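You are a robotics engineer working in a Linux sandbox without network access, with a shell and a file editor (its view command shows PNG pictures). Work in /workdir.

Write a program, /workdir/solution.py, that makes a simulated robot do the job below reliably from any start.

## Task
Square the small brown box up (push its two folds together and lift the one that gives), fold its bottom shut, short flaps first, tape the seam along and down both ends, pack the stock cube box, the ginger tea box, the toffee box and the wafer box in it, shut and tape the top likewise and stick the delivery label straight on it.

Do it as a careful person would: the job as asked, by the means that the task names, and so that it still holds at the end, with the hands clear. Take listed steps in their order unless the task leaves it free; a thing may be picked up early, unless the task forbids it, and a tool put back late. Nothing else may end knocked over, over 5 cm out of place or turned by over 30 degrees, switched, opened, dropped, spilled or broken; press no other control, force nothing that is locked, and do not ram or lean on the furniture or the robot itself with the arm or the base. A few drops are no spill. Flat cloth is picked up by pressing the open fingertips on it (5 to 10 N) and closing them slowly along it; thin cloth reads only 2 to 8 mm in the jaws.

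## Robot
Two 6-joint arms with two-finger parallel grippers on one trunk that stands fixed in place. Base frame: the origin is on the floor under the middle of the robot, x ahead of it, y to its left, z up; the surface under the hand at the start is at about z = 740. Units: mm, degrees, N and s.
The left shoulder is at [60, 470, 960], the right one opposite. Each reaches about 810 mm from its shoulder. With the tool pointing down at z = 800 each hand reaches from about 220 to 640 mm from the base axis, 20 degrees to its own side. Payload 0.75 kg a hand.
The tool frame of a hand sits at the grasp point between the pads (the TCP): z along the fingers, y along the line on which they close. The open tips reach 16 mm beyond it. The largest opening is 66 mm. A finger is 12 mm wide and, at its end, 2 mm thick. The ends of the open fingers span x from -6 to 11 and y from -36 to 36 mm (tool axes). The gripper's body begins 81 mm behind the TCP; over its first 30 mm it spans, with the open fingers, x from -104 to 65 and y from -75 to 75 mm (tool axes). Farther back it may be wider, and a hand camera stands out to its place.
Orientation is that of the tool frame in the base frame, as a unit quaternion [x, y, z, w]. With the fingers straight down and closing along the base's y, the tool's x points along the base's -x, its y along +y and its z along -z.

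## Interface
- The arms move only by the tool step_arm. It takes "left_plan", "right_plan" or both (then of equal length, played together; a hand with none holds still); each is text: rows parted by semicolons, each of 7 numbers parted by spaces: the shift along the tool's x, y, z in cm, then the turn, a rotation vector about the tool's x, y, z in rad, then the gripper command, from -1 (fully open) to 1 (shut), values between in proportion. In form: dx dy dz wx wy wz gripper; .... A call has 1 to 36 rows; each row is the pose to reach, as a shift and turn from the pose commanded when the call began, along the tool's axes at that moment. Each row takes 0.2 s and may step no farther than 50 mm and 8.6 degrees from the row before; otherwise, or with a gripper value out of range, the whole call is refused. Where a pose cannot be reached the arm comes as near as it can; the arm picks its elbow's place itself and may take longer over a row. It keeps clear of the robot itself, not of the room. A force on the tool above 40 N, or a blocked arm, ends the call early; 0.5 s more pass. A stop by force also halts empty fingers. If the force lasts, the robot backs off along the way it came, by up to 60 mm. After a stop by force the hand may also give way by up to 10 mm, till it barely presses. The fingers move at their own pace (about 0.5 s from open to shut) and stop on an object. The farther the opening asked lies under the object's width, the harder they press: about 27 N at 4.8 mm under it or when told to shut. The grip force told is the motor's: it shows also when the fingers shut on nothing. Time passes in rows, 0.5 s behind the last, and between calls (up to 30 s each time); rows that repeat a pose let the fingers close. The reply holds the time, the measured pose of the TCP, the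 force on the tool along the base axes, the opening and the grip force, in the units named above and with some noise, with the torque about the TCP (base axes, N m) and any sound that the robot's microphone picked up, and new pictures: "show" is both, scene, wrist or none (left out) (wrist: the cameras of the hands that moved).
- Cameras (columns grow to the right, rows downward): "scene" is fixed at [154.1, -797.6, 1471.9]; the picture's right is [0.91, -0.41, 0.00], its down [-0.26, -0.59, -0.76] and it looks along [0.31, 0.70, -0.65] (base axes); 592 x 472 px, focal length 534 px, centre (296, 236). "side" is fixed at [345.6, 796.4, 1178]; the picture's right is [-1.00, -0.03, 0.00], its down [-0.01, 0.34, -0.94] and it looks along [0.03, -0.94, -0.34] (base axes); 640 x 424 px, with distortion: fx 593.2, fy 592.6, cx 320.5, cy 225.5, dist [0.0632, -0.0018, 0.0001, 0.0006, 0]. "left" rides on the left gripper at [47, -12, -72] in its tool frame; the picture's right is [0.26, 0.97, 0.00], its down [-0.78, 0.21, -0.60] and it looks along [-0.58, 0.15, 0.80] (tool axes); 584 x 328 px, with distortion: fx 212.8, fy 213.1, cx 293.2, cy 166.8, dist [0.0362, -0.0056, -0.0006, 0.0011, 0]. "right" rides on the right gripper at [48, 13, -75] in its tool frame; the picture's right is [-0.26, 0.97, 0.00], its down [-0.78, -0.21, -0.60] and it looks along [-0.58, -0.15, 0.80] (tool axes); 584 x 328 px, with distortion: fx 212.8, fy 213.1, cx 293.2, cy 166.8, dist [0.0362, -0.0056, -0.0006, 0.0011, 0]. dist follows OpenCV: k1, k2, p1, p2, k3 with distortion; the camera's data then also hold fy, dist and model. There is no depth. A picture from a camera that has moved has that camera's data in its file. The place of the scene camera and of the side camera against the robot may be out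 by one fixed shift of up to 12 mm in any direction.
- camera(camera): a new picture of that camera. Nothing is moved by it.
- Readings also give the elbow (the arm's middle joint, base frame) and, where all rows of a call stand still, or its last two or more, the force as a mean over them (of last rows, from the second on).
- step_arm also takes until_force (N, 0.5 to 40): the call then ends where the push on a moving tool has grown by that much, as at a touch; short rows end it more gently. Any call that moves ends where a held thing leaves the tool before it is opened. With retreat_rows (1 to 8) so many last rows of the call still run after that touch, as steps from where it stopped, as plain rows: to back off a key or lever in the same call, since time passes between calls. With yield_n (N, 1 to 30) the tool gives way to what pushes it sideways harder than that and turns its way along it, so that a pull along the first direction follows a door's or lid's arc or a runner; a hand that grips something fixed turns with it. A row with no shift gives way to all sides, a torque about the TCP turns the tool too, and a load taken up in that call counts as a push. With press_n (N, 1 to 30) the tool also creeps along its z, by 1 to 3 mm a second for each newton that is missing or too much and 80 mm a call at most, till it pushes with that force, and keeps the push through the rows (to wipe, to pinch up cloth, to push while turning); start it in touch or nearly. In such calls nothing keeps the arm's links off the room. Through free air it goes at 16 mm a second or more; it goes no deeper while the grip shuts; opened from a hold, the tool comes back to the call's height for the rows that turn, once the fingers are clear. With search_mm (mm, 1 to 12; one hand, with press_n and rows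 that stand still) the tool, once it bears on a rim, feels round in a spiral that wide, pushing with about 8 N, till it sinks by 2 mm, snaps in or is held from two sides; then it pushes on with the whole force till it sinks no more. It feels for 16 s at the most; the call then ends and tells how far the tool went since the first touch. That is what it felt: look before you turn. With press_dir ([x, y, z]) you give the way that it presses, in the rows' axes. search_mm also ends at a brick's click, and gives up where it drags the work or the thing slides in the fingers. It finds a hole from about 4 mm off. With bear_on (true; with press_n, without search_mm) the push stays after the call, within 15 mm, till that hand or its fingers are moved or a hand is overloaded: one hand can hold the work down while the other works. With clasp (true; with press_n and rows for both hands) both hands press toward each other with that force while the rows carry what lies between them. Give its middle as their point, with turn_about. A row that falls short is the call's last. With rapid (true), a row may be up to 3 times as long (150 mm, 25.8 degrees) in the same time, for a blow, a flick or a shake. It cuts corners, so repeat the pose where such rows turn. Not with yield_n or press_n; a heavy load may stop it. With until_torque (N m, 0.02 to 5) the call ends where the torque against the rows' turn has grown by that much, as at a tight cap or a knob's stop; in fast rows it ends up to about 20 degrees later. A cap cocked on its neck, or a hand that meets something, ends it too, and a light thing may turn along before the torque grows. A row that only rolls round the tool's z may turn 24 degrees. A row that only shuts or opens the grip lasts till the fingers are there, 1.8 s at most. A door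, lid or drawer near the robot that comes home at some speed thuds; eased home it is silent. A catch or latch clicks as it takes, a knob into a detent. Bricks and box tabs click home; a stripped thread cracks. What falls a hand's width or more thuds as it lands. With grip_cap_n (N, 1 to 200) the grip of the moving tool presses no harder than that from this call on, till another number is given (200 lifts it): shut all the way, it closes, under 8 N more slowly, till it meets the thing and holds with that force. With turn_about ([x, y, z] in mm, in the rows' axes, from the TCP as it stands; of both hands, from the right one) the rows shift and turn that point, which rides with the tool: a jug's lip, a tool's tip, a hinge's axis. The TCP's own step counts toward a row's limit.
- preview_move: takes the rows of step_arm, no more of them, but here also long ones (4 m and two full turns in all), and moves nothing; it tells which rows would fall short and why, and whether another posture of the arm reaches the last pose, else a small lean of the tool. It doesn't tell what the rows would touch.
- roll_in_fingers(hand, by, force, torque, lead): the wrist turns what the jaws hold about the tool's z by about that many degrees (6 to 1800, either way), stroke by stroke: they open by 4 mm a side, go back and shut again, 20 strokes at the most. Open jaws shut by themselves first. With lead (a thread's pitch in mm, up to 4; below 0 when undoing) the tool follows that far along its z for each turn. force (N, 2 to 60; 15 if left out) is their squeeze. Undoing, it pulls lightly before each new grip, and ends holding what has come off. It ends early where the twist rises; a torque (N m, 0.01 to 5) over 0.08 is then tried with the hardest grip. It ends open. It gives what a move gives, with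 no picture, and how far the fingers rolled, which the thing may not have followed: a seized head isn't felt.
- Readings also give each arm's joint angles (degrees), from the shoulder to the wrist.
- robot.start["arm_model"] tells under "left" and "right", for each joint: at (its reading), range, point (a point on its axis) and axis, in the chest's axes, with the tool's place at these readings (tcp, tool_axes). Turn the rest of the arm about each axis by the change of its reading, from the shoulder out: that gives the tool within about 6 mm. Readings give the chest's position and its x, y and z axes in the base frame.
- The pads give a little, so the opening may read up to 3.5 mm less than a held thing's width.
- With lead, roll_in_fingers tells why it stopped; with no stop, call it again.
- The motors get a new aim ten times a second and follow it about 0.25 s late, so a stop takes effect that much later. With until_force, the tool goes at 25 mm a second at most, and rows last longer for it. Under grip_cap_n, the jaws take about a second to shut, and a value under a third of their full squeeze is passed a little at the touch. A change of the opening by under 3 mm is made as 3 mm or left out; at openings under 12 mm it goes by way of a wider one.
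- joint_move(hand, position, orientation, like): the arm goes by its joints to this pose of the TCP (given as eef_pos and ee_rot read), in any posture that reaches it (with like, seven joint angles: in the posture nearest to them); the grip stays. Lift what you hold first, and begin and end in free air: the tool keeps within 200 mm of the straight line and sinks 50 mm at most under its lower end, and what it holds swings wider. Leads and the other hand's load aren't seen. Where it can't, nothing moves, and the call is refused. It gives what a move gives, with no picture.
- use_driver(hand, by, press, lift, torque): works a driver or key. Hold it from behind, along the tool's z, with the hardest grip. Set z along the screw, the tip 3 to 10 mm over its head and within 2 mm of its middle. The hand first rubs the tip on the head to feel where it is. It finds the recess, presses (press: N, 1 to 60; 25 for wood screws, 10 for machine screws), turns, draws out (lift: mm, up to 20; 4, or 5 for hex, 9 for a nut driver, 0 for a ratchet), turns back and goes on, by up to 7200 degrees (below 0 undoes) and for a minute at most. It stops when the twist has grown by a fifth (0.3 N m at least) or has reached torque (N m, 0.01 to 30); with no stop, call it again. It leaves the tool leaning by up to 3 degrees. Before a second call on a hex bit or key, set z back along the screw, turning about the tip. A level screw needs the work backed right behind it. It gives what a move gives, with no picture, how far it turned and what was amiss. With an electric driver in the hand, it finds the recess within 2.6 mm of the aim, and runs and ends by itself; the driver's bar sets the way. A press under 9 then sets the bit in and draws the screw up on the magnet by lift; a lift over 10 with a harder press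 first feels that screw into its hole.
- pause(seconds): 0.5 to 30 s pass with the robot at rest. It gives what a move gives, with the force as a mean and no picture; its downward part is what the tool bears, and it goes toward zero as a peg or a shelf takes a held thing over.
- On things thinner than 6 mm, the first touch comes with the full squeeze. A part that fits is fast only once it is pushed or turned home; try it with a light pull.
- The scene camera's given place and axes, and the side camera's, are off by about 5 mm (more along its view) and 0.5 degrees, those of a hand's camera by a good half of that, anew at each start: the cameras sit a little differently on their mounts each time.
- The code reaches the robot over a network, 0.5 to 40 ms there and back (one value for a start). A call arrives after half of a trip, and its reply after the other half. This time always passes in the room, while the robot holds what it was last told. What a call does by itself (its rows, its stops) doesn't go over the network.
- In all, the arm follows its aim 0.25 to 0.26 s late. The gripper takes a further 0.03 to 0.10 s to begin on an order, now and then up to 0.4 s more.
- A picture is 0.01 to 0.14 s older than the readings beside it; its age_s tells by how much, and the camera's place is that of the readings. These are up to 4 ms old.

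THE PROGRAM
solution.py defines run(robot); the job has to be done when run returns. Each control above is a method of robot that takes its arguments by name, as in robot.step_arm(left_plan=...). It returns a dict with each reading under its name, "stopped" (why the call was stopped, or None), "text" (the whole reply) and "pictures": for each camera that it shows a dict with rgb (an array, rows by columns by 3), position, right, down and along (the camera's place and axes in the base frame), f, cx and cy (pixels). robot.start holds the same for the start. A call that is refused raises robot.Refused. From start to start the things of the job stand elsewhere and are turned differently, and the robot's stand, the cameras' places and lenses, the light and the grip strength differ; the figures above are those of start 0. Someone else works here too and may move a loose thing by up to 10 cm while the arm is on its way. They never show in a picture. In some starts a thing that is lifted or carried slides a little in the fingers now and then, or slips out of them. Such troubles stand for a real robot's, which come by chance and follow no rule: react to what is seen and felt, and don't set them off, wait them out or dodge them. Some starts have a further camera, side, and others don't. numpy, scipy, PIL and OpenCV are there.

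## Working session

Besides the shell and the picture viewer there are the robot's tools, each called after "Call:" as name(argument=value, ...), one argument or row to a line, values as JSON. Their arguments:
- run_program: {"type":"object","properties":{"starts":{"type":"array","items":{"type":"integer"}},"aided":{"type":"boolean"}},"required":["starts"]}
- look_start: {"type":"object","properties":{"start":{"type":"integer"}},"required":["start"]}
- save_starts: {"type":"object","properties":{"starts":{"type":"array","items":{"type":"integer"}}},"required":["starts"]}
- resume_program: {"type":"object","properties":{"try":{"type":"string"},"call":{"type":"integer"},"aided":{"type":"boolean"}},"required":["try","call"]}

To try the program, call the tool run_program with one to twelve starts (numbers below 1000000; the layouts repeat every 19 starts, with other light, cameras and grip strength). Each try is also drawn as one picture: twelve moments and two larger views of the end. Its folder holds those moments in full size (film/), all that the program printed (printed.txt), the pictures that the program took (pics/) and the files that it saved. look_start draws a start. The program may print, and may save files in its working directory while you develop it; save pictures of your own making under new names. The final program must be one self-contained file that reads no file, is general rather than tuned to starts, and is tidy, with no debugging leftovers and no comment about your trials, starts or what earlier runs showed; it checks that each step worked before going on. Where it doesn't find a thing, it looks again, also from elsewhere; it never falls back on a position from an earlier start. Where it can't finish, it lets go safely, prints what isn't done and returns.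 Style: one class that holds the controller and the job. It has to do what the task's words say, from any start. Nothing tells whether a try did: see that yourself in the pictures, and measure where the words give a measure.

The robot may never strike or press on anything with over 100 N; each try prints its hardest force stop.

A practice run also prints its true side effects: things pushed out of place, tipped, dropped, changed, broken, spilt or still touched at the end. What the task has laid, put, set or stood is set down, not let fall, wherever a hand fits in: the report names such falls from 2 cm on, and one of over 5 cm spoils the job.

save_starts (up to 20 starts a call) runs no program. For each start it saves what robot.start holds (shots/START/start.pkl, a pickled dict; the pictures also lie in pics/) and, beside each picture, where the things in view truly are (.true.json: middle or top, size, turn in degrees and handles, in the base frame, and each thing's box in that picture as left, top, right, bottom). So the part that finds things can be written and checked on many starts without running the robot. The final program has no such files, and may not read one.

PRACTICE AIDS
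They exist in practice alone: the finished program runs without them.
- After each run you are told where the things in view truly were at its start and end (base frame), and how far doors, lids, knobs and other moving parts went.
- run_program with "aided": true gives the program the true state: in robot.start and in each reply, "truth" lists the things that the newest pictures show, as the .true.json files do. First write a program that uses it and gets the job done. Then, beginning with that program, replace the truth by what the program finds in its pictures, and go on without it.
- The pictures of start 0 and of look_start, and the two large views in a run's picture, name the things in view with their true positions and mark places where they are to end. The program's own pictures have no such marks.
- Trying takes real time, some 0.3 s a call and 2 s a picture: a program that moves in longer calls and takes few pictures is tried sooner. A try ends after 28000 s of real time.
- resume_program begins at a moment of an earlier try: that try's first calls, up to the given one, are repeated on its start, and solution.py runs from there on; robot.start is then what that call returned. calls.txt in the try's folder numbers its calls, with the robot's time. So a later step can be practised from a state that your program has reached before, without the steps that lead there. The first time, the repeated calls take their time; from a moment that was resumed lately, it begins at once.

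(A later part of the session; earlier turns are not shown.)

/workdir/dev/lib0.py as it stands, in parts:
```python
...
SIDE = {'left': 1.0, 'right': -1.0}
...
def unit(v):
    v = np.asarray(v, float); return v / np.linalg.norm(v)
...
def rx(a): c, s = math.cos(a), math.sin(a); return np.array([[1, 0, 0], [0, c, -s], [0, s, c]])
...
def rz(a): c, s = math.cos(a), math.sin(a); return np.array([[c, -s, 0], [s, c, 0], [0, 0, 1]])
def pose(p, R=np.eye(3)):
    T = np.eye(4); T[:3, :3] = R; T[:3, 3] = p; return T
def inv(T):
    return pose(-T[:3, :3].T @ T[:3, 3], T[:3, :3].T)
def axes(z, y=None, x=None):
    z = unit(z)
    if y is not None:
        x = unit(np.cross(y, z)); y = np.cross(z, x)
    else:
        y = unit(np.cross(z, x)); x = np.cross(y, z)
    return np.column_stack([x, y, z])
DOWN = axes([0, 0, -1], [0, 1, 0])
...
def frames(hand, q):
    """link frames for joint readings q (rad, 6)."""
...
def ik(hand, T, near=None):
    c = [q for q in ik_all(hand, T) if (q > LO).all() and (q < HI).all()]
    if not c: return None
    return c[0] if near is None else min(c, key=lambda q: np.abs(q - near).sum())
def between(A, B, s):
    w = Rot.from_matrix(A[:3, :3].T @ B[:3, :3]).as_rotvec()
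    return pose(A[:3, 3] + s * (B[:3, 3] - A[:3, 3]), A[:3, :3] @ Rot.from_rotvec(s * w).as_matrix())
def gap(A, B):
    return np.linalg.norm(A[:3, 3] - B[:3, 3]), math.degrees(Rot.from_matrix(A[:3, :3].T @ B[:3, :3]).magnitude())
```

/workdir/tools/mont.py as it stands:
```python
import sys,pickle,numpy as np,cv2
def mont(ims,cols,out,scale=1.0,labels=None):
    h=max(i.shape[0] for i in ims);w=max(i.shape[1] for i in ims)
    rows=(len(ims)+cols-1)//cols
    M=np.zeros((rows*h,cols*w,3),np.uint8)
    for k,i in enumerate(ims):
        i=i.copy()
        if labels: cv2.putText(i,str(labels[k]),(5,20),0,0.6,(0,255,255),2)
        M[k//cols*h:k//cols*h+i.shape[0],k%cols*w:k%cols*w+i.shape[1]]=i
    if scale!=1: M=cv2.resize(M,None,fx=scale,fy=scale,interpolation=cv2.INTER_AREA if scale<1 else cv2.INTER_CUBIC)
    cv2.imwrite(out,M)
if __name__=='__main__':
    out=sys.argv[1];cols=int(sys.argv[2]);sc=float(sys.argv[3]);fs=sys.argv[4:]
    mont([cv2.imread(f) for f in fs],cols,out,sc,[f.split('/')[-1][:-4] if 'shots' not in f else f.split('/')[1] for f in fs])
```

```bash
cd /workdir && cat > dev/base0.py <<'E'

import pickle
class Bot:
    def __init__(self, robot):
        self.robot = robot; self.r = robot.start; self.log = []; self.n = 0
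        self.cmd = {h: self.meas(h) for h in SIDE}
        self.grip = {h: -1.0 for h in SIDE}
        self.truth = {}
        self.note(robot.start, 'start')
    def note(self, r, what):
        if 'clock' in r: self.r = r
        for t in r.get('truth') or []: self.truth[t['name']] = t
        self.log.append(dict(n=self.n, what=what, r=dict(r), cmd={h: self.cmd[h].copy() for h in SIDE}, grip=dict(self.grip)))
        self.n += 1
        if r.get('stopped'): print('STOPPED', self.n - 1, r['stopped'])
        for line in r['text'].split('\n'):
            k = line.split(':')[0]
            if not (k.startswith(('left_', 'right_', 'chest', 'clock', 'taken')) or 'allow a turn' in k): print('  >', self.n - 1, line)
        return r
    def save(self): pickle.dump(self.log, open('log.pkl', 'wb'))
    def meas(self, h): return pose(self.r[h + '_eef_pos'], Rot.from_quat(self.r[h + '_ee_rot']).as_matrix())
    def q(self, h): return np.radians(np.delete(self.r[h + '_joint angles'], 2))
    def jump(self, h, T, like=None):
        q = ik(h, T) if like is None else like
        r = self.robot.joint_move(hand=h, position=T[:3, 3].tolist(), orientation=Rot.from_matrix(T[:3, :3]).as_quat().tolist(), like=np.insert(np.degrees(q), 2, 0).tolist())
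        self.cmd[h] = T.copy()
        return self.note(r, 'jump')
    def rows(self, paths, grips=None, **kw):
        n = len(next(iter(paths.values())))
        for a in range(0, n, 36):
            args = {}
            for h, P in paths.items():
                out = []
                for k, T in enumerate(P[a:a + 36]):
                    D = inv(self.cmd[h]) @ T
                    if grips and h in grips: self.grip[h] = grips[h] if np.isscalar(grips[h]) else grips[h][a + k]
                    out.append(' '.join('%.5f' % v for v in [*D[:3, 3] / 10, *Rot.from_matrix(D[:3, :3]).as_rotvec(), self.grip[h]]))
                args[h + '_plan'] = ';'.join(out)
            r = self.robot.step_arm(**args, **kw)
            for h, P in paths.items(): self.cmd[h] = P[a:a + 36][-1].copy()
            self.note(r, 'rows')
            if r['stopped']: break
        return r
    def move(self, left=None, right=None, mm=30, deg=8, grips=None, hold=0, **kw):
        way = {h: ([T] if isinstance(T, np.ndarray) else list(T)) for h, T in (('left', left), ('right', right)) if T is not None}
        P = {h: [] for h in way}; at = {h: self.cmd[h] for h in way}
        for k in range(len(next(iter(way.values())))):
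            n = max(max(math.ceil(gap(at[h], way[h][k])[0] / mm), math.ceil(gap(at[h], way[h][k])[1] / deg), 1) for h in way)
            for h in way:
                P[h] += [between(at[h], way[h][k], (i + 1) / n) for i in range(n)]; at[h] = way[h][k]
        for h in way: P[h] += [at[h]] * hold
        return self.rows(P, grips, **kw)
    def snap(self, cam, name=None):
        r = self.note(self.robot.camera(camera=cam), 'cam')
        self.log[-1]['state'] = {k: v for k, v in self.r.items() if k not in ('pictures', 'truth')}; self.log[-1]['name'] = name
        p = r['pictures'][cam]
        if name: cv2.imwrite('%03d_%s.png' % (self.n - 1, name), p['rgb'][:, :, ::-1])
        return p
E
cat > mk.sh <<'E'
#!/bin/bash
cat "$@" > /workdir/solution.py && python3 -m py_compile /workdir/solution.py && rm -rf /workdir/__pycache__
E
chmod +x mk.sh
cat > exp/e1.py <<'E'

CAM = {'left': pose([46.8, -13.8, -75.4], np.array([[.259, .966, 0], [-.775, .208, -.597], [-.577, .154, .802]]).T),
       'right': pose([49.6, 12.9, -75.4], np.array([[-.259, .966, 0], [-.775, -.208, -.597], [-.577, -.154, .802]]).T)}
def view(h, eye, at, down):
    z = unit(np.subtract(at, eye)); R = axes(z, y=down) @ rx(math.radians(-12))
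    return pose(eye, R) @ inv(CAM[h])
def run(robot):
    b = Bot(robot)
    def go(h, eye, at, down, name):
        T = view(h, eye, at, down); T[:3,:3]=Rot.from_matrix(T[:3,:3]).as_matrix()
        q = ik(h, T)
        print(name, T[:3, 3].round(), T[:3,2].round(2), None if q is None else np.degrees(q).round())
        if q is None or T[2,3]<790: return
        try: b.jump(h, T); b.snap(h, name)
        except robot.Refused as e: print('refused', e)
    try:
        go('right', [420, -492, 1000], [420, -492, 740], [1, 0, 0], 'gun_top')
        go('right', [420, -492, 960], [420, -492, 740], [0, 1, 0], 'gun_top2')
        go('right', [520, -492, 930], [520, -492, 740], [0, 1, 0], 'gun_top3')
        go('right', [500, -400, 930], [520, -492, 770], [0, 1, 0], 'gun_a')
        go('right', [420, -380, 930], [420, -492, 770], [0, 1, 0], 'gun_a2')
        go('right', [420, -492, 1000], [420, -492, 740], [1, 0, 0], 'gun_top')
        go('right', [500, -620, 900], [520, -492, 770], [0, -1, 0], 'gun_b')
        go('right', [400, -620, 900], [400, -492, 770], [0, -1, 0], 'gun_b2')
        go('right', [420, -492, 1050], [420, -492, 740], [1, 0, 0], 'gun_top')
        go('right', [540, -250, 1060], [740, -250, 850], [1, 0, 0], 'board')
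        b.snap('scene','scene')
        go('left', [500, 120, 1000], [540, 127, 815], [1, 0, 0], 'label')
        go('left', [420, 85, 930], [520, 127, 800], [1, 0.3, 0], 'label2')
        go('left', [470, 240, 930], [520, 127, 800], [0, 1, 0], 'label3')
    finally: b.save()
E
./mk.sh dev/lib0.py dev/base0.py exp/e1.py
```

```text
(no output)
```

Call:
run_program(
  starts=[4],
  aided=true,
)

```text
start 4: the program ran to its end; ended at 19 s after 25 calls; force stops 0; side effects: none; picture: runs/003_start4/film.png
truly, at the start (base frame, mm): small brown box middle [401.0, -155.0, 742.0], turned -88.0 degrees; stock cube box middle [257.0, 144.0, 755.0], turned -22.0 degrees; small brown box inside top [356.0, -157.0, 818.0], turned -88.0 degrees; ginger tea box middle [259.0, 260.0, 760.0], turned 14.0 degrees; toffee box middle [431.0, 62.0, 756.0], turned 32.0 degrees; wafer box middle [412.0, 204.0, 759.0], turned -18.0 degrees; delivery label middle [546.0, 127.0, 815.0], turned -71.0 degrees; small brown box left wall middle [399.0, -120.0, 748.0], turned to 2.0 degrees (shut 90.0, open 0.0); small brown box left bottom flap middle [315.0, -124.0, 748.0], turned to 0.0 degrees (shut 90.0, open 0.0); small brown box front bottom flap middle [312.0, -159.0, 742.0], turned to 0.0 degrees (shut 90.0, open 0.0); small brown box left top flap middle [484.0, -117.0, 748.0], turned to 0.0 degrees (shut 90.0, open 0.0); small brown box front top flap middle [490.0, -152.0, 742.0], turned to 0.0 degrees (shut 90.0, open 0.0); small brown box back wall middle [407.0, -305.0, 751.0], turned to 178.0 degrees (shut 90.0, open 0.0); small brown box back bottom flap middle [318.0, -309.0, 751.0], turned to 0.0 degrees (shut 90.0, open 0.0); small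 brown box back top flap middle [496.0, -302.0, 751.0], turned to 0.0 degrees (shut 90.0, open 0.0); label feeder middle [570.0, 135.0, 777.0], turned -71.0 degrees
truly, at the end (base frame, mm): small brown box middle [401.0, -155.0, 742.0], turned -88.0 degrees; stock cube box middle [257.0, 144.0, 755.0], turned -22.0 degrees; small brown box inside top [356.0, -157.0, 818.0], turned -88.0 degrees; ginger tea box middle [259.0, 260.0, 760.0], turned 14.0 degrees; toffee box middle [431.0, 62.0, 756.0], turned 32.0 degrees; wafer box middle [412.0, 204.0, 759.0], turned -18.0 degrees; delivery label middle [546.0, 127.0, 815.0], turned -71.0 degrees; label feeder middle [570.0, 135.0, 777.0], turned -71.0 degrees; leaflet middle [716.0, -208.0, 873.0], turned -96.0 degrees; small brown box back top flap middle [496.0, -302.0, 751.0], turned to 0.0 degrees (shut 90.0, open 0.0); small brown box front top flap middle [490.0, -152.0, 742.0], turned to 0.0 degrees (shut 90.0, open 0.0); small brown box left top flap middle [484.0, -117.0, 748.0], turned to 0.0 degrees (shut 90.0, open 0.0); small brown box back wall middle [407.0, -305.0, 751.0], turned to 178.0 degrees (shut 90.0, open 0.0); small brown box left wall middle [399.0, -120.0, 748.0], turned to 2.0 degrees (shut 90.0, open 0.0); red tape gun middle [417.0, -492.0, 769.0], turned 0.0 degrees; small brown box left bottom flap middle [315.0, -124.0, 748.0], turned to 0.0 degrees (shut 90.0, open 0.0)
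truly, parts that move: small brown box left wall turns from 90 (shut) to 0 (open) degrees: 2 at the start, 2 to 2 on the way, 2 at the end; small brown box left bottom flap turns from 90 (shut) to 0 (open) degrees: 0 at the start, 0 to 0 on the way, 0 at the end; small brown box front bottom flap turns from 90 (shut) to 0 (open) degrees: 0 at the start, 0 to 0 on the way, 0 at the end; small brown box left top flap turns from 90 (shut) to 0 (open) degrees: 0 at the start, 0 to 0 on the way, 0 at the end; small brown box front top flap turns from 90 (shut) to 0 (open) degrees: 0 at the start, 0 to 0 on the way, 0 at the end; small brown box back wall turns from 90 (shut) to 0 (open) degrees: 178 at the start, 178 to 178 on the way, 178 at the end; small brown box back bottom flap turns from 90 (shut) to 0 (open) degrees: 0 at the start, 0 to 0 on the way, 0 at the end; small brown box back top flap turns from 90 (shut) to 0 (open) degrees: 0 at the start, 0 to 0 on the way, 0 at the end
gun_top [ 435. -492.  910.] [-0.42 -0.   -0.91] [ -3.  25.  87.  -1.  92. -17.]
gun_top2 [ 420. -477.  870.] [ 0.   -0.42 -0.91] [ 12.  14. 114. -28.  61. -77.]
gun_top3 [ 520. -477.  840.] [ 0.   -0.42 -0.91] [  9.  33.  90. -27.  65. -82.]
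gun_a [ 510. -431.  845.] [ 0.07 -0.81 -0.58] [ 25.  42.  86. -51.  82. -55.]
gun_a2 [ 420. -419.  848.] [ 0.   -0.86 -0.51] [ 32.  35. 103. -47.  86. -50.]
gun_top [ 435. -492.  910.] [-0.42 -0.   -0.91] [ -3.  25.  87.  -1.  92. -17.]
gun_b [ 512. -568.  826.] [ 0.05  0.93 -0.36] [-33.  57.  70.  55.  99.  21.]
gun_b2 [ 400. -568.  825.] [-0.    0.93 -0.35] [-40.  45.  96.  46.  96.  14.]
gun_top [ 435. -492.  960.] [-0.42 -0.   -0.91] [ -3.  22.  82.  -1. 100. -18.]
board [ 613. -250. 1005.] [ 0.32 -0.   -0.95] [24. 40. 42. -8. 81.  9.]
label [531. 124. 916.] [-0.22  0.04 -0.98] None
label2 [482. 110. 870.] [ 0.22  0.16 -0.96] [ 46.  44.  59. -16.  74.  51.]
label3 [497. 194. 858.] [ 0.16 -0.9  -0.41] [ 13.  36. 104.  91.  57.   7.]
```

```bash
cd /workdir && ls runs/003_start4/*.png; python3 tools/mont.py view/a.png 3 1.1 runs/003_start4/0{02,04,06,08,10,14,16,20,23,25}_*.png
```

```text
runs/003_start4/002_gun_top.png
runs/003_start4/004_gun_top2.png
runs/003_start4/006_gun_top3.png
runs/003_start4/008_gun_a.png
runs/003_start4/010_gun_a2.png
runs/003_start4/012_gun_top.png
runs/003_start4/014_gun_b.png
runs/003_start4/016_gun_b2.png
runs/003_start4/018_gun_top.png
runs/003_start4/020_board.png
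runs/003_start4/021_scene.png
runs/003_start4/023_label2.png
runs/003_start4/025_label3.png
runs/003_start4/film.png
```

View /workdir/view/a.png

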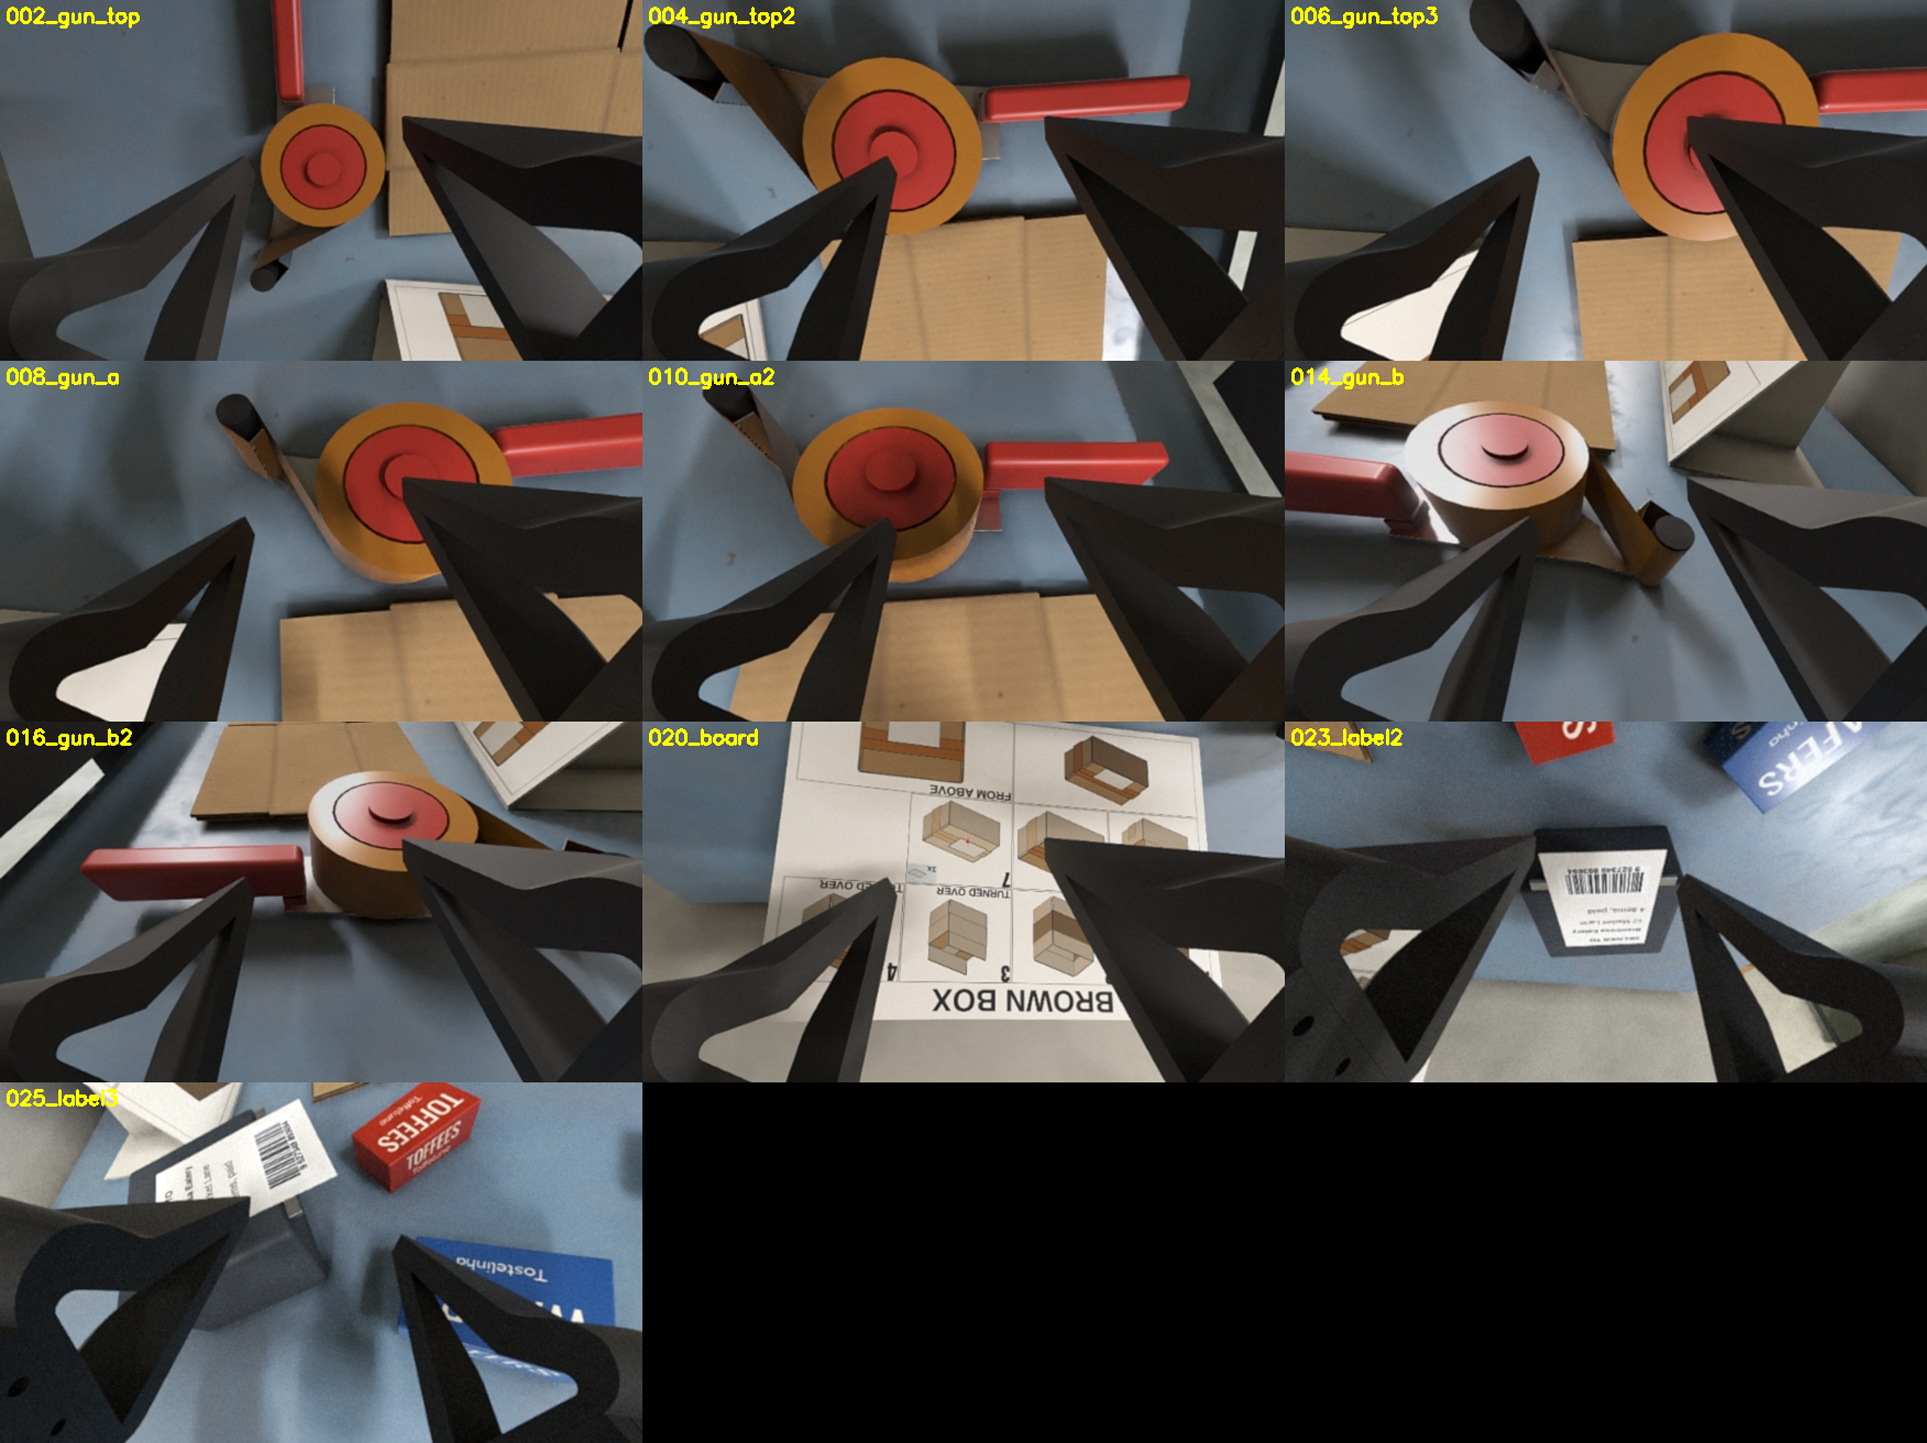

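```bash
cd /workdir && python3 - <<'E'
import cv2,numpy as np,pickle,sys
sys.path.insert(0,'tools')
from mont import mont
L=pickle.load(open('runs/003_start4/log.pkl','rb'))
T={}
for l in L:
    for t in l['r'].get('truth') or []: T[t['name']]=t
print(T['leaflet'],T['red tape gun'])
a=cv2.imread('shots/1/pics/000_scene.png')
b=cv2.imread('runs/003_start4/020_board.png')[::-1,::-1]
a=cv2.resize(a[60:360,360:592],None,fx=3.3,fy=3.3,interpolation=cv2.INTER_CUBIC)
b=cv2.resize(b[40:328,50:490],None,fx=2.8,fy=2.8,interpolation=cv2.INTER_CUBIC)
M=np.zeros((1000,2000,3),np.uint8);M[:a.shape[0],:a.shape[1]]=a;M[:b.shape[0],768:768+b.shape[1]]=b
cv2.imwrite('view/a.png',M)
def c(f,x,y,s=130):
    i=cv2.imread('runs/003_start4/'+f)[y:y+s,x:x+s]
    i=(255*(i/255.)**0.6).astype(np.uint8)
    return cv2.resize(i,(520,520),interpolation=cv2.INTER_CUBIC)
mont([c('002_gun_top.png',200,170,110),c('004_gun_top2.png',0,10,160),c('006_gun_top3.png',160,0,150),c('008_gun_a.png',180,20),c('010_gun_a2.png',40,10),c('014_gun_b.png',260,80)],3,'view/b.png')
E
```

```text
{'name': 'leaflet', 'centre': [716.0, -208.0, 873.0], 'size': [420.0, 193.0, 265.0], 'yaw': -96.0, 'tilt': 0, 'foot_top_z': [740.0, 1005.0]} {'name': 'red tape gun', 'centre': [417.0, -492.0, 769.0], 'size': [307.0, 125.0, 58.0], 'yaw': 0.0, 'tilt': 0, 'foot_top_z': [740.0, 798.0], 'handles': [[323.0, -510.0, 769.0]]}
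```

View /workdir/view/a.png

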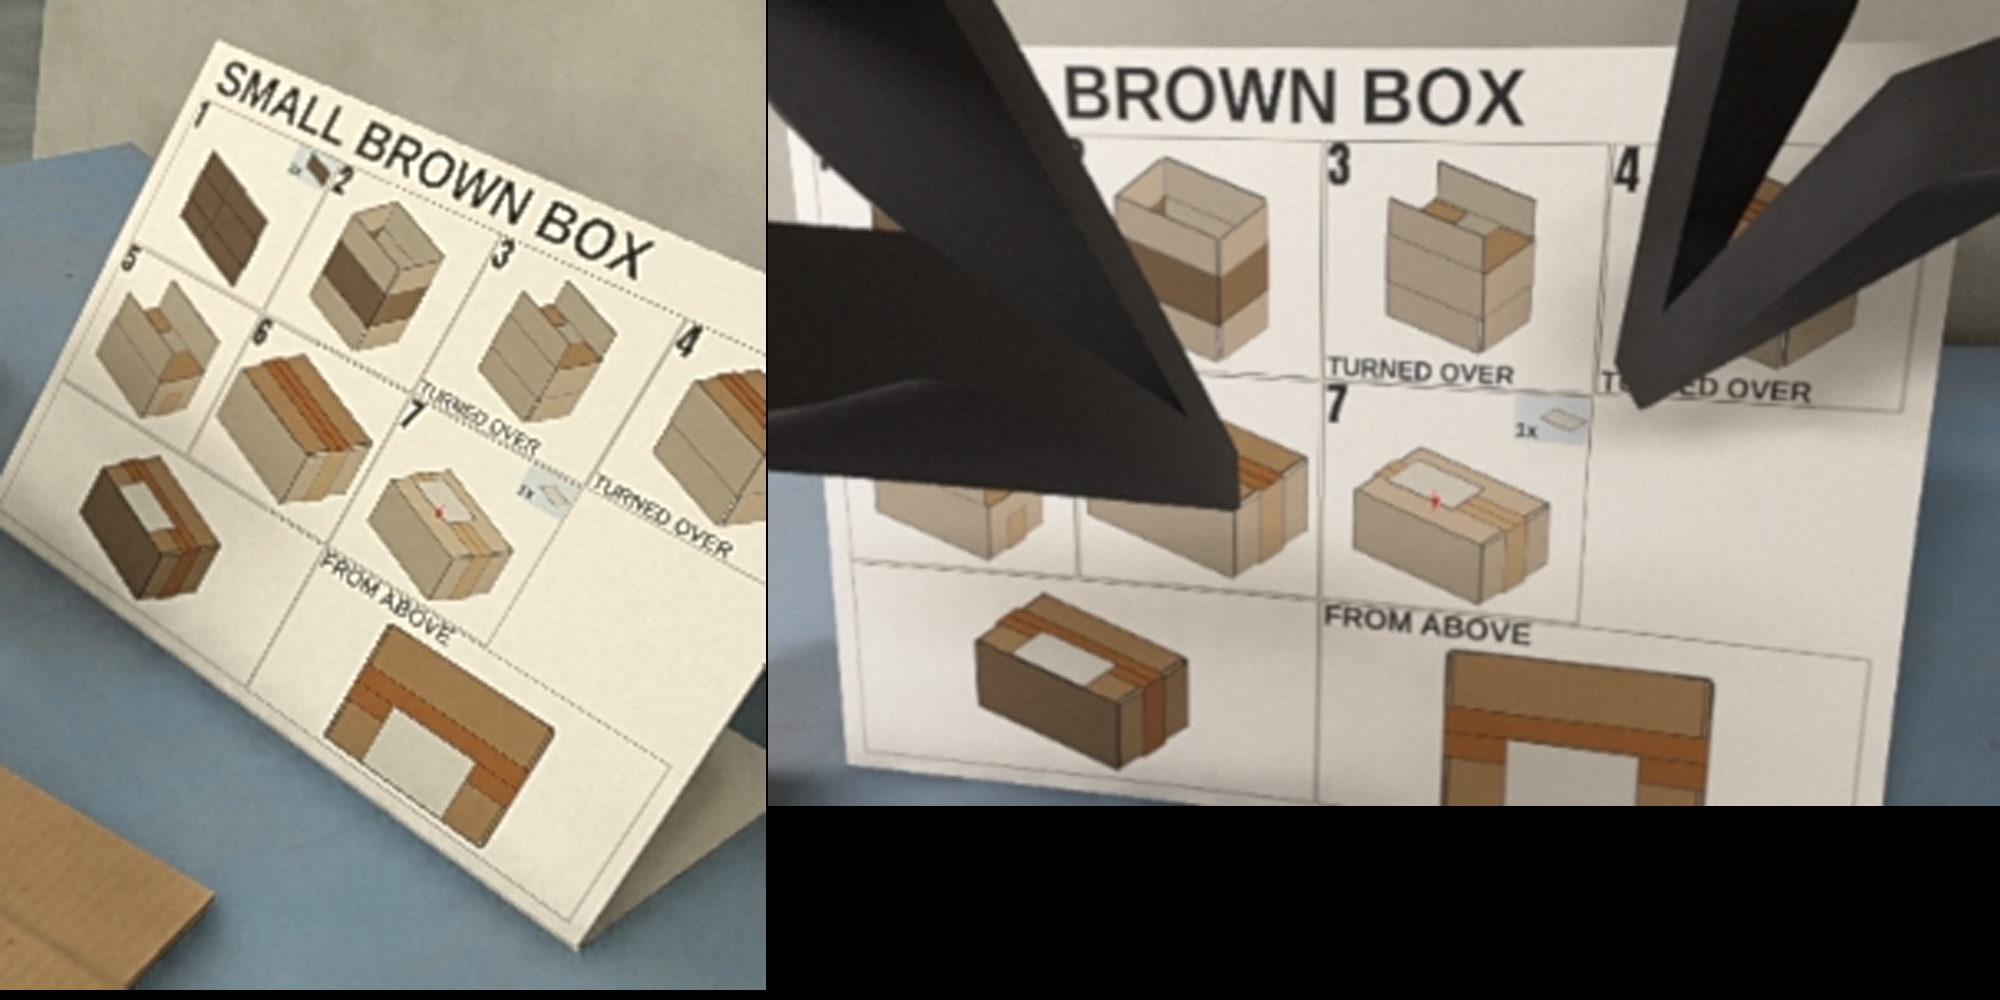

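View /workdir/view/b.png

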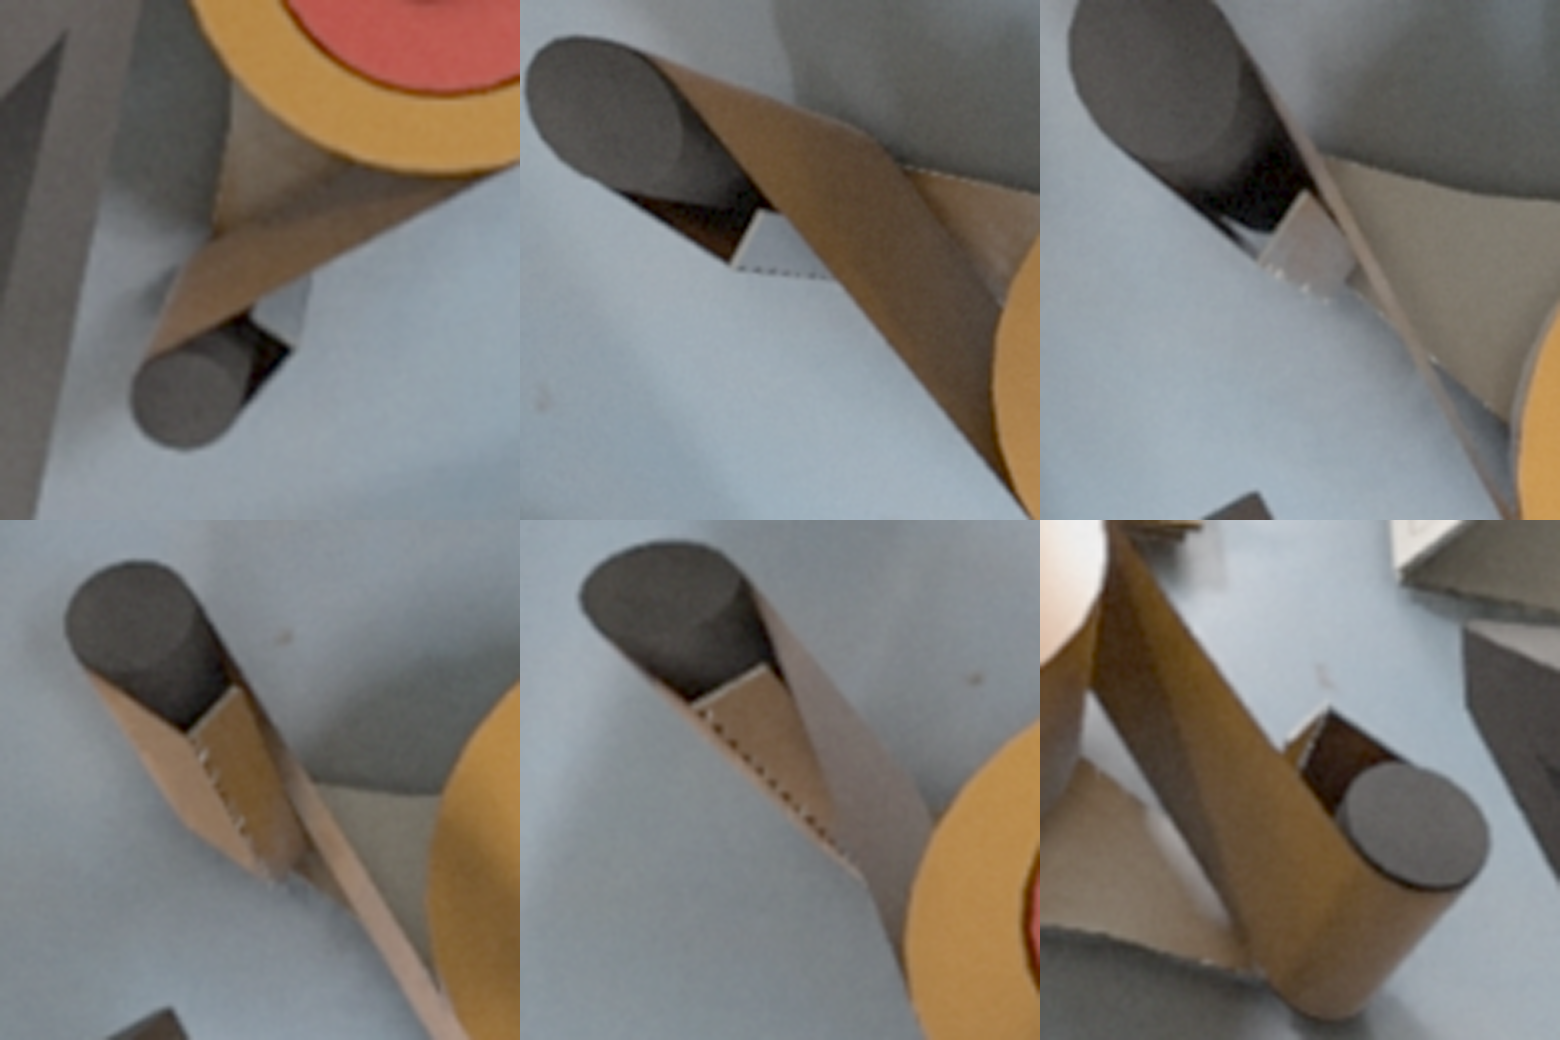

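```bash
cd /workdir && cat >> dev/lib0.py <<'E'
def ortho(M):
    return Rot.from_matrix(M).as_matrix()
CAM = {'left': pose([46.8, -13.8, -75.4], ortho(np.array([[.259, .966, 0], [-.775, .208, -.597], [-.577, .154, .802]]).T)),
       'right': pose([49.6, 12.9, -75.4], ortho(np.array([[-.259, .966, 0], [-.775, -.208, -.597], [-.577, -.154, .802]]).T))}
def view(h, eye, at, down, above=22):
    z = unit(np.subtract(at, eye)); R = axes(z, y=down) @ rx(math.radians(-above))
    return pose(eye, R) @ inv(CAM[h])
E
cat > exp/e2.py <<'E'
def run(robot):
    b = Bot(robot)
    rng = np.random.default_rng(1)
    t = b.truth['small brown box inside']; a = math.radians(t['yaw'])
    c = np.array(t['top']) + rz(a) @ [75, 44, -70]
    try:
        for h, o in (('right', 'left'), ('left', 'right')):
            b.jump(o, pose([400, 520 * SIDE[o], 1050], DOWN))
            n = 0
            while n < 45:
                eye = c + [rng.uniform(-200, 130), rng.uniform(-350, 350), rng.uniform(200, 480)]
                az = rng.uniform(-math.pi, math.pi)
                T = view(h, eye, c + np.r_[rng.uniform(-30, 30, 2), 0], [math.cos(az), math.sin(az), 0], rng.uniform(5, 20))
                q = ik(h, T, b.q(h))
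                if q is None or T[2, 3] < 920 or T[0, 3] > 520 or q[2] < 0.4 or frames(h, q)[4][2, 3] < 950: continue
                try: b.jump(h, T, q)
                except robot.Refused as e: print(str(e)[:80]); continue
                b.move(**{h: T}, hold=2, grips={h: -1 if n < 40 else 1})
                b.snap(h, h); n += 1
                if n % 9 == 0: b.snap('scene', 'scene')
    finally: b.save()
E
./mk.sh dev/lib0.py dev/base0.py exp/e2.py
```

```text
(no output)
```

Call:
run_program(
  starts=[4,9,14],
  aided=true,
)

```text
start 4: the program ran to its end; ended at 358 s after 285 calls; force stops 0; side effects: none; picture: runs/004_start4/film.png
truly, at the start (base frame, mm): small brown box middle [401.0, -155.0, 742.0], turned -88.0 degrees; stock cube box middle [257.0, 144.0, 755.0], turned -22.0 degrees; small brown box inside top [356.0, -157.0, 818.0], turned -88.0 degrees; ginger tea box middle [259.0, 260.0, 760.0], turned 14.0 degrees; toffee box middle [431.0, 62.0, 756.0], turned 32.0 degrees; wafer box middle [412.0, 204.0, 759.0], turned -18.0 degrees; delivery label middle [546.0, 127.0, 815.0], turned -71.0 degrees; small brown box left wall middle [399.0, -120.0, 748.0], turned to 2.0 degrees (shut 90.0, open 0.0); small brown box left bottom flap middle [315.0, -124.0, 748.0], turned to 0.0 degrees (shut 90.0, open 0.0); small brown box front bottom flap middle [312.0, -159.0, 742.0], turned to 0.0 degrees (shut 90.0, open 0.0); small brown box left top flap middle [484.0, -117.0, 748.0], turned to 0.0 degrees (shut 90.0, open 0.0); small brown box front top flap middle [490.0, -152.0, 742.0], turned to 0.0 degrees (shut 90.0, open 0.0); small brown box back wall middle [407.0, -305.0, 751.0], turned to 178.0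 degrees (shut 90.0, open 0.0); small brown box back bottom flap middle [318.0, -309.0, 751.0], turned to 0.0 degrees (shut 90.0, open 0.0); small brown box back top flap middle [496.0, -302.0, 751.0], turned to 0.0 degrees (shut 90.0, open 0.0); label feeder middle [570.0, 135.0, 777.0], turned -71.0 degrees
truly, at the end (base frame, mm): small brown box middle [401.0, -155.0, 742.0], turned -88.0 degrees; stock cube box middle [257.0, 144.0, 755.0], turned -22.0 degrees; small brown box inside top [356.0, -157.0, 818.0], turned -88.0 degrees; ginger tea box middle [259.0, 260.0, 760.0], turned 14.0 degrees; toffee box middle [431.0, 62.0, 756.0], turned 32.0 degrees; wafer box middle [412.0, 204.0, 759.0], turned -18.0 degrees; delivery label middle [546.0, 127.0, 815.0], turned -71.0 degrees; red tape gun middle [417.0, -492.0, 769.0], turned 0.0 degrees; small brown box right wall middle [408.0, -340.0, 744.0], turned to 2.0 degrees (shut 90.0, open 0.0); small brown box back wall middle [407.0, -305.0, 751.0], turned to 178.0 degrees (shut 90.0, open 0.0); small brown box right top flap middle [493.0, -337.0, 744.0], turned to -0.0 degrees (shut 90.0, open 0.0); small brown box back bottom flap middle [318.0, -309.0, 751.0], turned to 0.0 degrees (shut 90.0, open 0.0); small brown box back top flap middle [496.0, -302.0, 751.0], turned to 0.0 degrees (shut 90.0, open 0.0); small brown box left bottom flap middle [315.0, -124.0, 748.0], turned to 0.0 degrees (shut 90.0, open 0.0); small brown box front bottom flap middle [312.0, -159.0, 742.0], turned to 0.0 degrees (shut 90.0, open 0.0); small brown box left wall middle [399.0, -120.0, 748.0], turned to 2.0 degrees (shut 90.0, open 0.0)
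truly, parts that move: small brown box left wall turns from 90 (shut) to 0 (open) degrees: 2 at the start, 2 to 2 on the way, 2 at the end; small brown box left bottom flap turns from 90 (shut) to 0 (open) degrees: 0 at the start, 0 to 0 on the way, 0 at the end; small brown box front bottom flap turns from 90 (shut) to 0 (open) degrees: 0 at the start, 0 to 0 on the way, 0 at the end; small brown box left top flap turns from 90 (shut) to 0 (open) degrees: 0 at the start, 0 to 0 on the way, 0 at the end; small brown box front top flap turns from 90 (shut) to 0 (open) degrees: 0 at the start, 0 to 0 on the way, 0 at the end; small brown box back wall turns from 90 (shut) to 0 (open) degrees: 178 at the start, 178 to 178 on the way, 178 at the end; small brown box back bottom flap turns from 90 (shut) to 0 (open) degrees: 0 at the start, 0 to 0 on the way, 0 at the end; small brown box back top flap turns from 90 (shut) to 0 (open) degrees: 0 at the start, 0 to 0 on the way, 0 at the end
it found no way there; nothing moved
it found no way there; nothing moved
it found no way there; nothing moved

start 9: the program ran to its end; ended at 350 s after 284 calls; force stops 0; side effects: none; picture: runs/004_start9/film.png
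truly, at the start (base frame, mm): small brown box middle [405.0, -105.0, 742.0], turned -84.0 degrees; stock cube box middle [408.0, 68.0, 755.0], turned 171.0 degrees; small brown box inside top [360.0, -110.0, 818.0], turned -84.0 degrees; ginger tea box middle [328.0, 271.0, 760.0], turned 85.0 degrees; toffee box middle [442.0, 170.0, 756.0], turned 96.0 degrees; wafer box middle [589.0, 260.0, 759.0], turned -172.0 degrees; delivery label middle [610.0, 132.0, 815.0], turned -111.0 degrees; small brown box left bottom flap middle [316.0, -79.0, 748.0], turned to 0.0 degrees (shut 90.0, open 0.0); small brown box front bottom flap middle [316.0, -114.0, 742.0], turned to 0.0 degrees (shut 90.0, open 0.0); small brown box left wall middle [401.0, -70.0, 748.0], turned to 2.0 degrees (shut 90.0, open 0.0); small brown box back bottom flap middle [332.0, -263.0, 751.0], turned to 0.0 degrees (shut 90.0, open 0.0); small brown box back wall middle [420.0, -254.0, 751.0], turned to 178.0 degrees (shut 90.0, open 0.0); small brown box left top flap middle [485.0, -61.0, 748.0], turned to 0.0 degrees (shut 90.0, open 0.0); small brown box front top flap middle [493.0, -96.0, 742.0], turned to 0.0 degrees (shut 90.0, open 0.0); small brown box right bottom flap middle [339.0, -298.0, 744.0], turned to -0.0 degrees (shut 90.0, open 0.0); small brown box right wall middle [424.0, -289.0, 744.0], turned to 2.0 degrees (shut 90.0, open 0.0)
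truly, at the end (base frame, mm): small brown box middle [405.0, -105.0, 742.0], turned -84.0 degrees; stock cube box middle [408.0, 68.0, 755.0], turned 171.0 degrees; small brown box inside top [360.0, -110.0, 818.0], turned -84.0 degrees; ginger tea box middle [328.0, 271.0, 760.0], turned 85.0 degrees; toffee box middle [442.0, 170.0, 756.0], turned 96.0 degrees; wafer box middle [589.0, 260.0, 759.0], turned -172.0 degrees; delivery label middle [610.0, 132.0, 815.0], turned -111.0 degrees; red tape gun middle [566.0, -408.0, 769.0], turned 18.0 degrees; small brown box right bottom flap middle [339.0, -298.0, 744.0], turned to -0.0 degrees (shut 90.0, open 0.0); small brown box right wall middle [424.0, -289.0, 744.0], turned to 2.0 degrees (shut 90.0, open 0.0); small brown box back bottom flap middle [332.0, -263.0, 751.0], turned to 0.0 degrees (shut 90.0, open 0.0); small brown box back wall middle [420.0, -254.0, 751.0], turned to 178.0 degrees (shut 90.0, open 0.0); small brown box right top flap middle [508.0, -280.0, 744.0], turned to -0.0 degrees (shut 90.0, open 0.0); small brown box left wall middle [401.0, -70.0, 748.0], turned to 2.0 degrees (shut 90.0, open 0.0); small brown box left bottom flap middle [316.0, -79.0, 748.0], turned to 0.0 degrees (shut 90.0, open 0.0); small brown box back top flap middle [509.0, -245.0, 751.0], turned to 0.0 degrees (shut 90.0, open 0.0)
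truly, parts that move: small brown box left bottom flap turns from 90 (shut) to 0 (open) degrees: 0 at the start, 0 to 0 on the way, 0 at the end; small brown box front bottom flap turns from 90 (shut) to 0 (open) degrees: 0 at the start, 0 to 0 on the way, 0 at the end; small brown box left wall turns from 90 (shut) to 0 (open) degrees: 2 at the start, 2 to 2 on the way, 2 at the end; small brown box back bottom flap turns from 90 (shut) to 0 (open) degrees: 0 at the start, 0 to 0 on the way, 0 at the end; small brown box back wall turns from 90 (shut) to 0 (open) degrees: 178 at the start, 178 to 178 on the way, 178 at the end; small brown box left top flap turns from 90 (shut) to 0 (open) degrees: 0 at the start, 0 to 0 on the way, 0 at the end; small brown box front top flap turns from 90 (shut) to 0 (open) degrees: 0 at the start, 0 to 0 on the way, 0 at the end; small brown box right bottom flap turns from 90 (shut) to 0 (open) degrees: -0 at the start, -0 to -0 on the way, -0 at the end
it found no way there; nothing moved
it found no way there; nothing moved

start 14: the program ran to its end; ended at 362 s after 282 calls; force stops 0; side effects: none; picture: runs/004_start14/film.png
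truly, at the start (base frame, mm): small brown box middle [390.0, -75.0, 742.0], turned -90.0 degrees; stock cube box middle [315.0, 94.0, 755.0], turned -118.0 degrees; small brown box inside top [345.0, -75.0, 818.0], turned -90.0 degrees; ginger tea box middle [398.0, 232.0, 760.0], turned 8.0 degrees; toffee box middle [455.0, 147.0, 756.0], turned -86.0 degrees; wafer box middle [436.0, 321.0, 759.0], turned 7.0 degrees; delivery label middle [545.0, 180.0, 815.0], turned -90.0 degrees; label feeder middle [571.0, 180.0, 777.0], turned -90.0 degrees; small brown box left bottom flap middle [305.0, -40.0, 748.0], turned to 0.0 degrees (shut 90.0, open 0.0); small brown box front bottom flap middle [301.0, -75.0, 742.0], turned to 0.0 degrees (shut 90.0, open 0.0); small brown box left wall middle [390.0, -40.0, 748.0], turned to 2.0 degrees (shut 90.0, open 0.0); small brown box back bottom flap middle [301.0, -225.0, 751.0], turned to 0.0 degrees (shut 90.0, open 0.0); small brown box back wall middle [390.0, -225.0, 751.0], turned to 178.0 degrees (shut 90.0, open 0.0); small brown box right bottom flap middle [305.0, -260.0, 744.0], turned to -0.0 degrees (shut 90.0, open 0.0); small brown box left top flap middle [475.0, -40.0, 748.0], turned to 0.0 degrees (shut 90.0, open 0.0); small brown box front top flap middle [479.0, -75.0, 742.0], turned to 0.0 degrees (shut 90.0, open 0.0)
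truly, at the end (base frame, mm): small brown box middle [390.0, -75.0, 742.0], turned -90.0 degrees; stock cube box middle [315.0, 94.0, 755.0], turned -118.0 degrees; small brown box inside top [345.0, -75.0, 818.0], turned -90.0 degrees; ginger tea box middle [398.0, 232.0, 760.0], turned 8.0 degrees; toffee box middle [455.0, 147.0, 756.0], turned -86.0 degrees; wafer box middle [436.0, 321.0, 759.0], turned 7.0 degrees; delivery label middle [545.0, 180.0, 815.0], turned -90.0 degrees; small brown box left wall middle [390.0, -40.0, 748.0], turned to 2.0 degrees (shut 90.0, open 0.0); small brown box left top flap middle [475.0, -40.0, 748.0], turned to 0.0 degrees (shut 90.0, open 0.0); small brown box left bottom flap middle [305.0, -40.0, 748.0], turned to 0.0 degrees (shut 90.0, open 0.0); small brown box front top flap middle [479.0, -75.0, 742.0], turned to 0.0 degrees (shut 90.0, open 0.0); small brown box front bottom flap middle [301.0, -75.0, 742.0], turned to 0.0 degrees (shut 90.0, open 0.0); red tape gun middle [414.0, -486.0, 769.0], turned 10.0 degrees; label feeder middle [571.0, 180.0, 777.0], turned -90.0 degrees; small brown box back wall middle [390.0, -225.0, 751.0], turned to 178.0 degrees (shut 90.0, open 0.0); small brown box back top flap middle [479.0, -225.0, 751.0], turned to 0.0 degrees (shut 90.0, open 0.0)
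truly, parts that move: small brown box left bottom flap turns from 90 (shut) to 0 (open) degrees: 0 at the start, 0 to 0 on the way, 0 at the end; small brown box front bottom flap turns from 90 (shut) to 0 (open) degrees: 0 at the start, 0 to 0 on the way, 0 at the end; small brown box left wall turns from 90 (shut) to 0 (open) degrees: 2 at the start, 2 to 2 on the way, 2 at the end; small brown box back bottom flap turns from 90 (shut) to 0 (open) degrees: 0 at the start, 0 to 0 on the way, 0 at the end; small brown box back wall turns from 90 (shut) to 0 (open) degrees: 178 at the start, 178 to 178 on the way, 178 at the end; small brown box right bottom flap turns from 90 (shut) to 0 (open) degrees: -0 at the start, -0 to -0 on the way, -0 at the end; small brown box left top flap turns from 90 (shut) to 0 (open) degrees: 0 at the start, 0 to 0 on the way, 0 at the end; small brown box front top flap turns from 90 (shut) to 0 (open) degrees: 0 at the start, 0 to 0 on the way, 0 at the end
```

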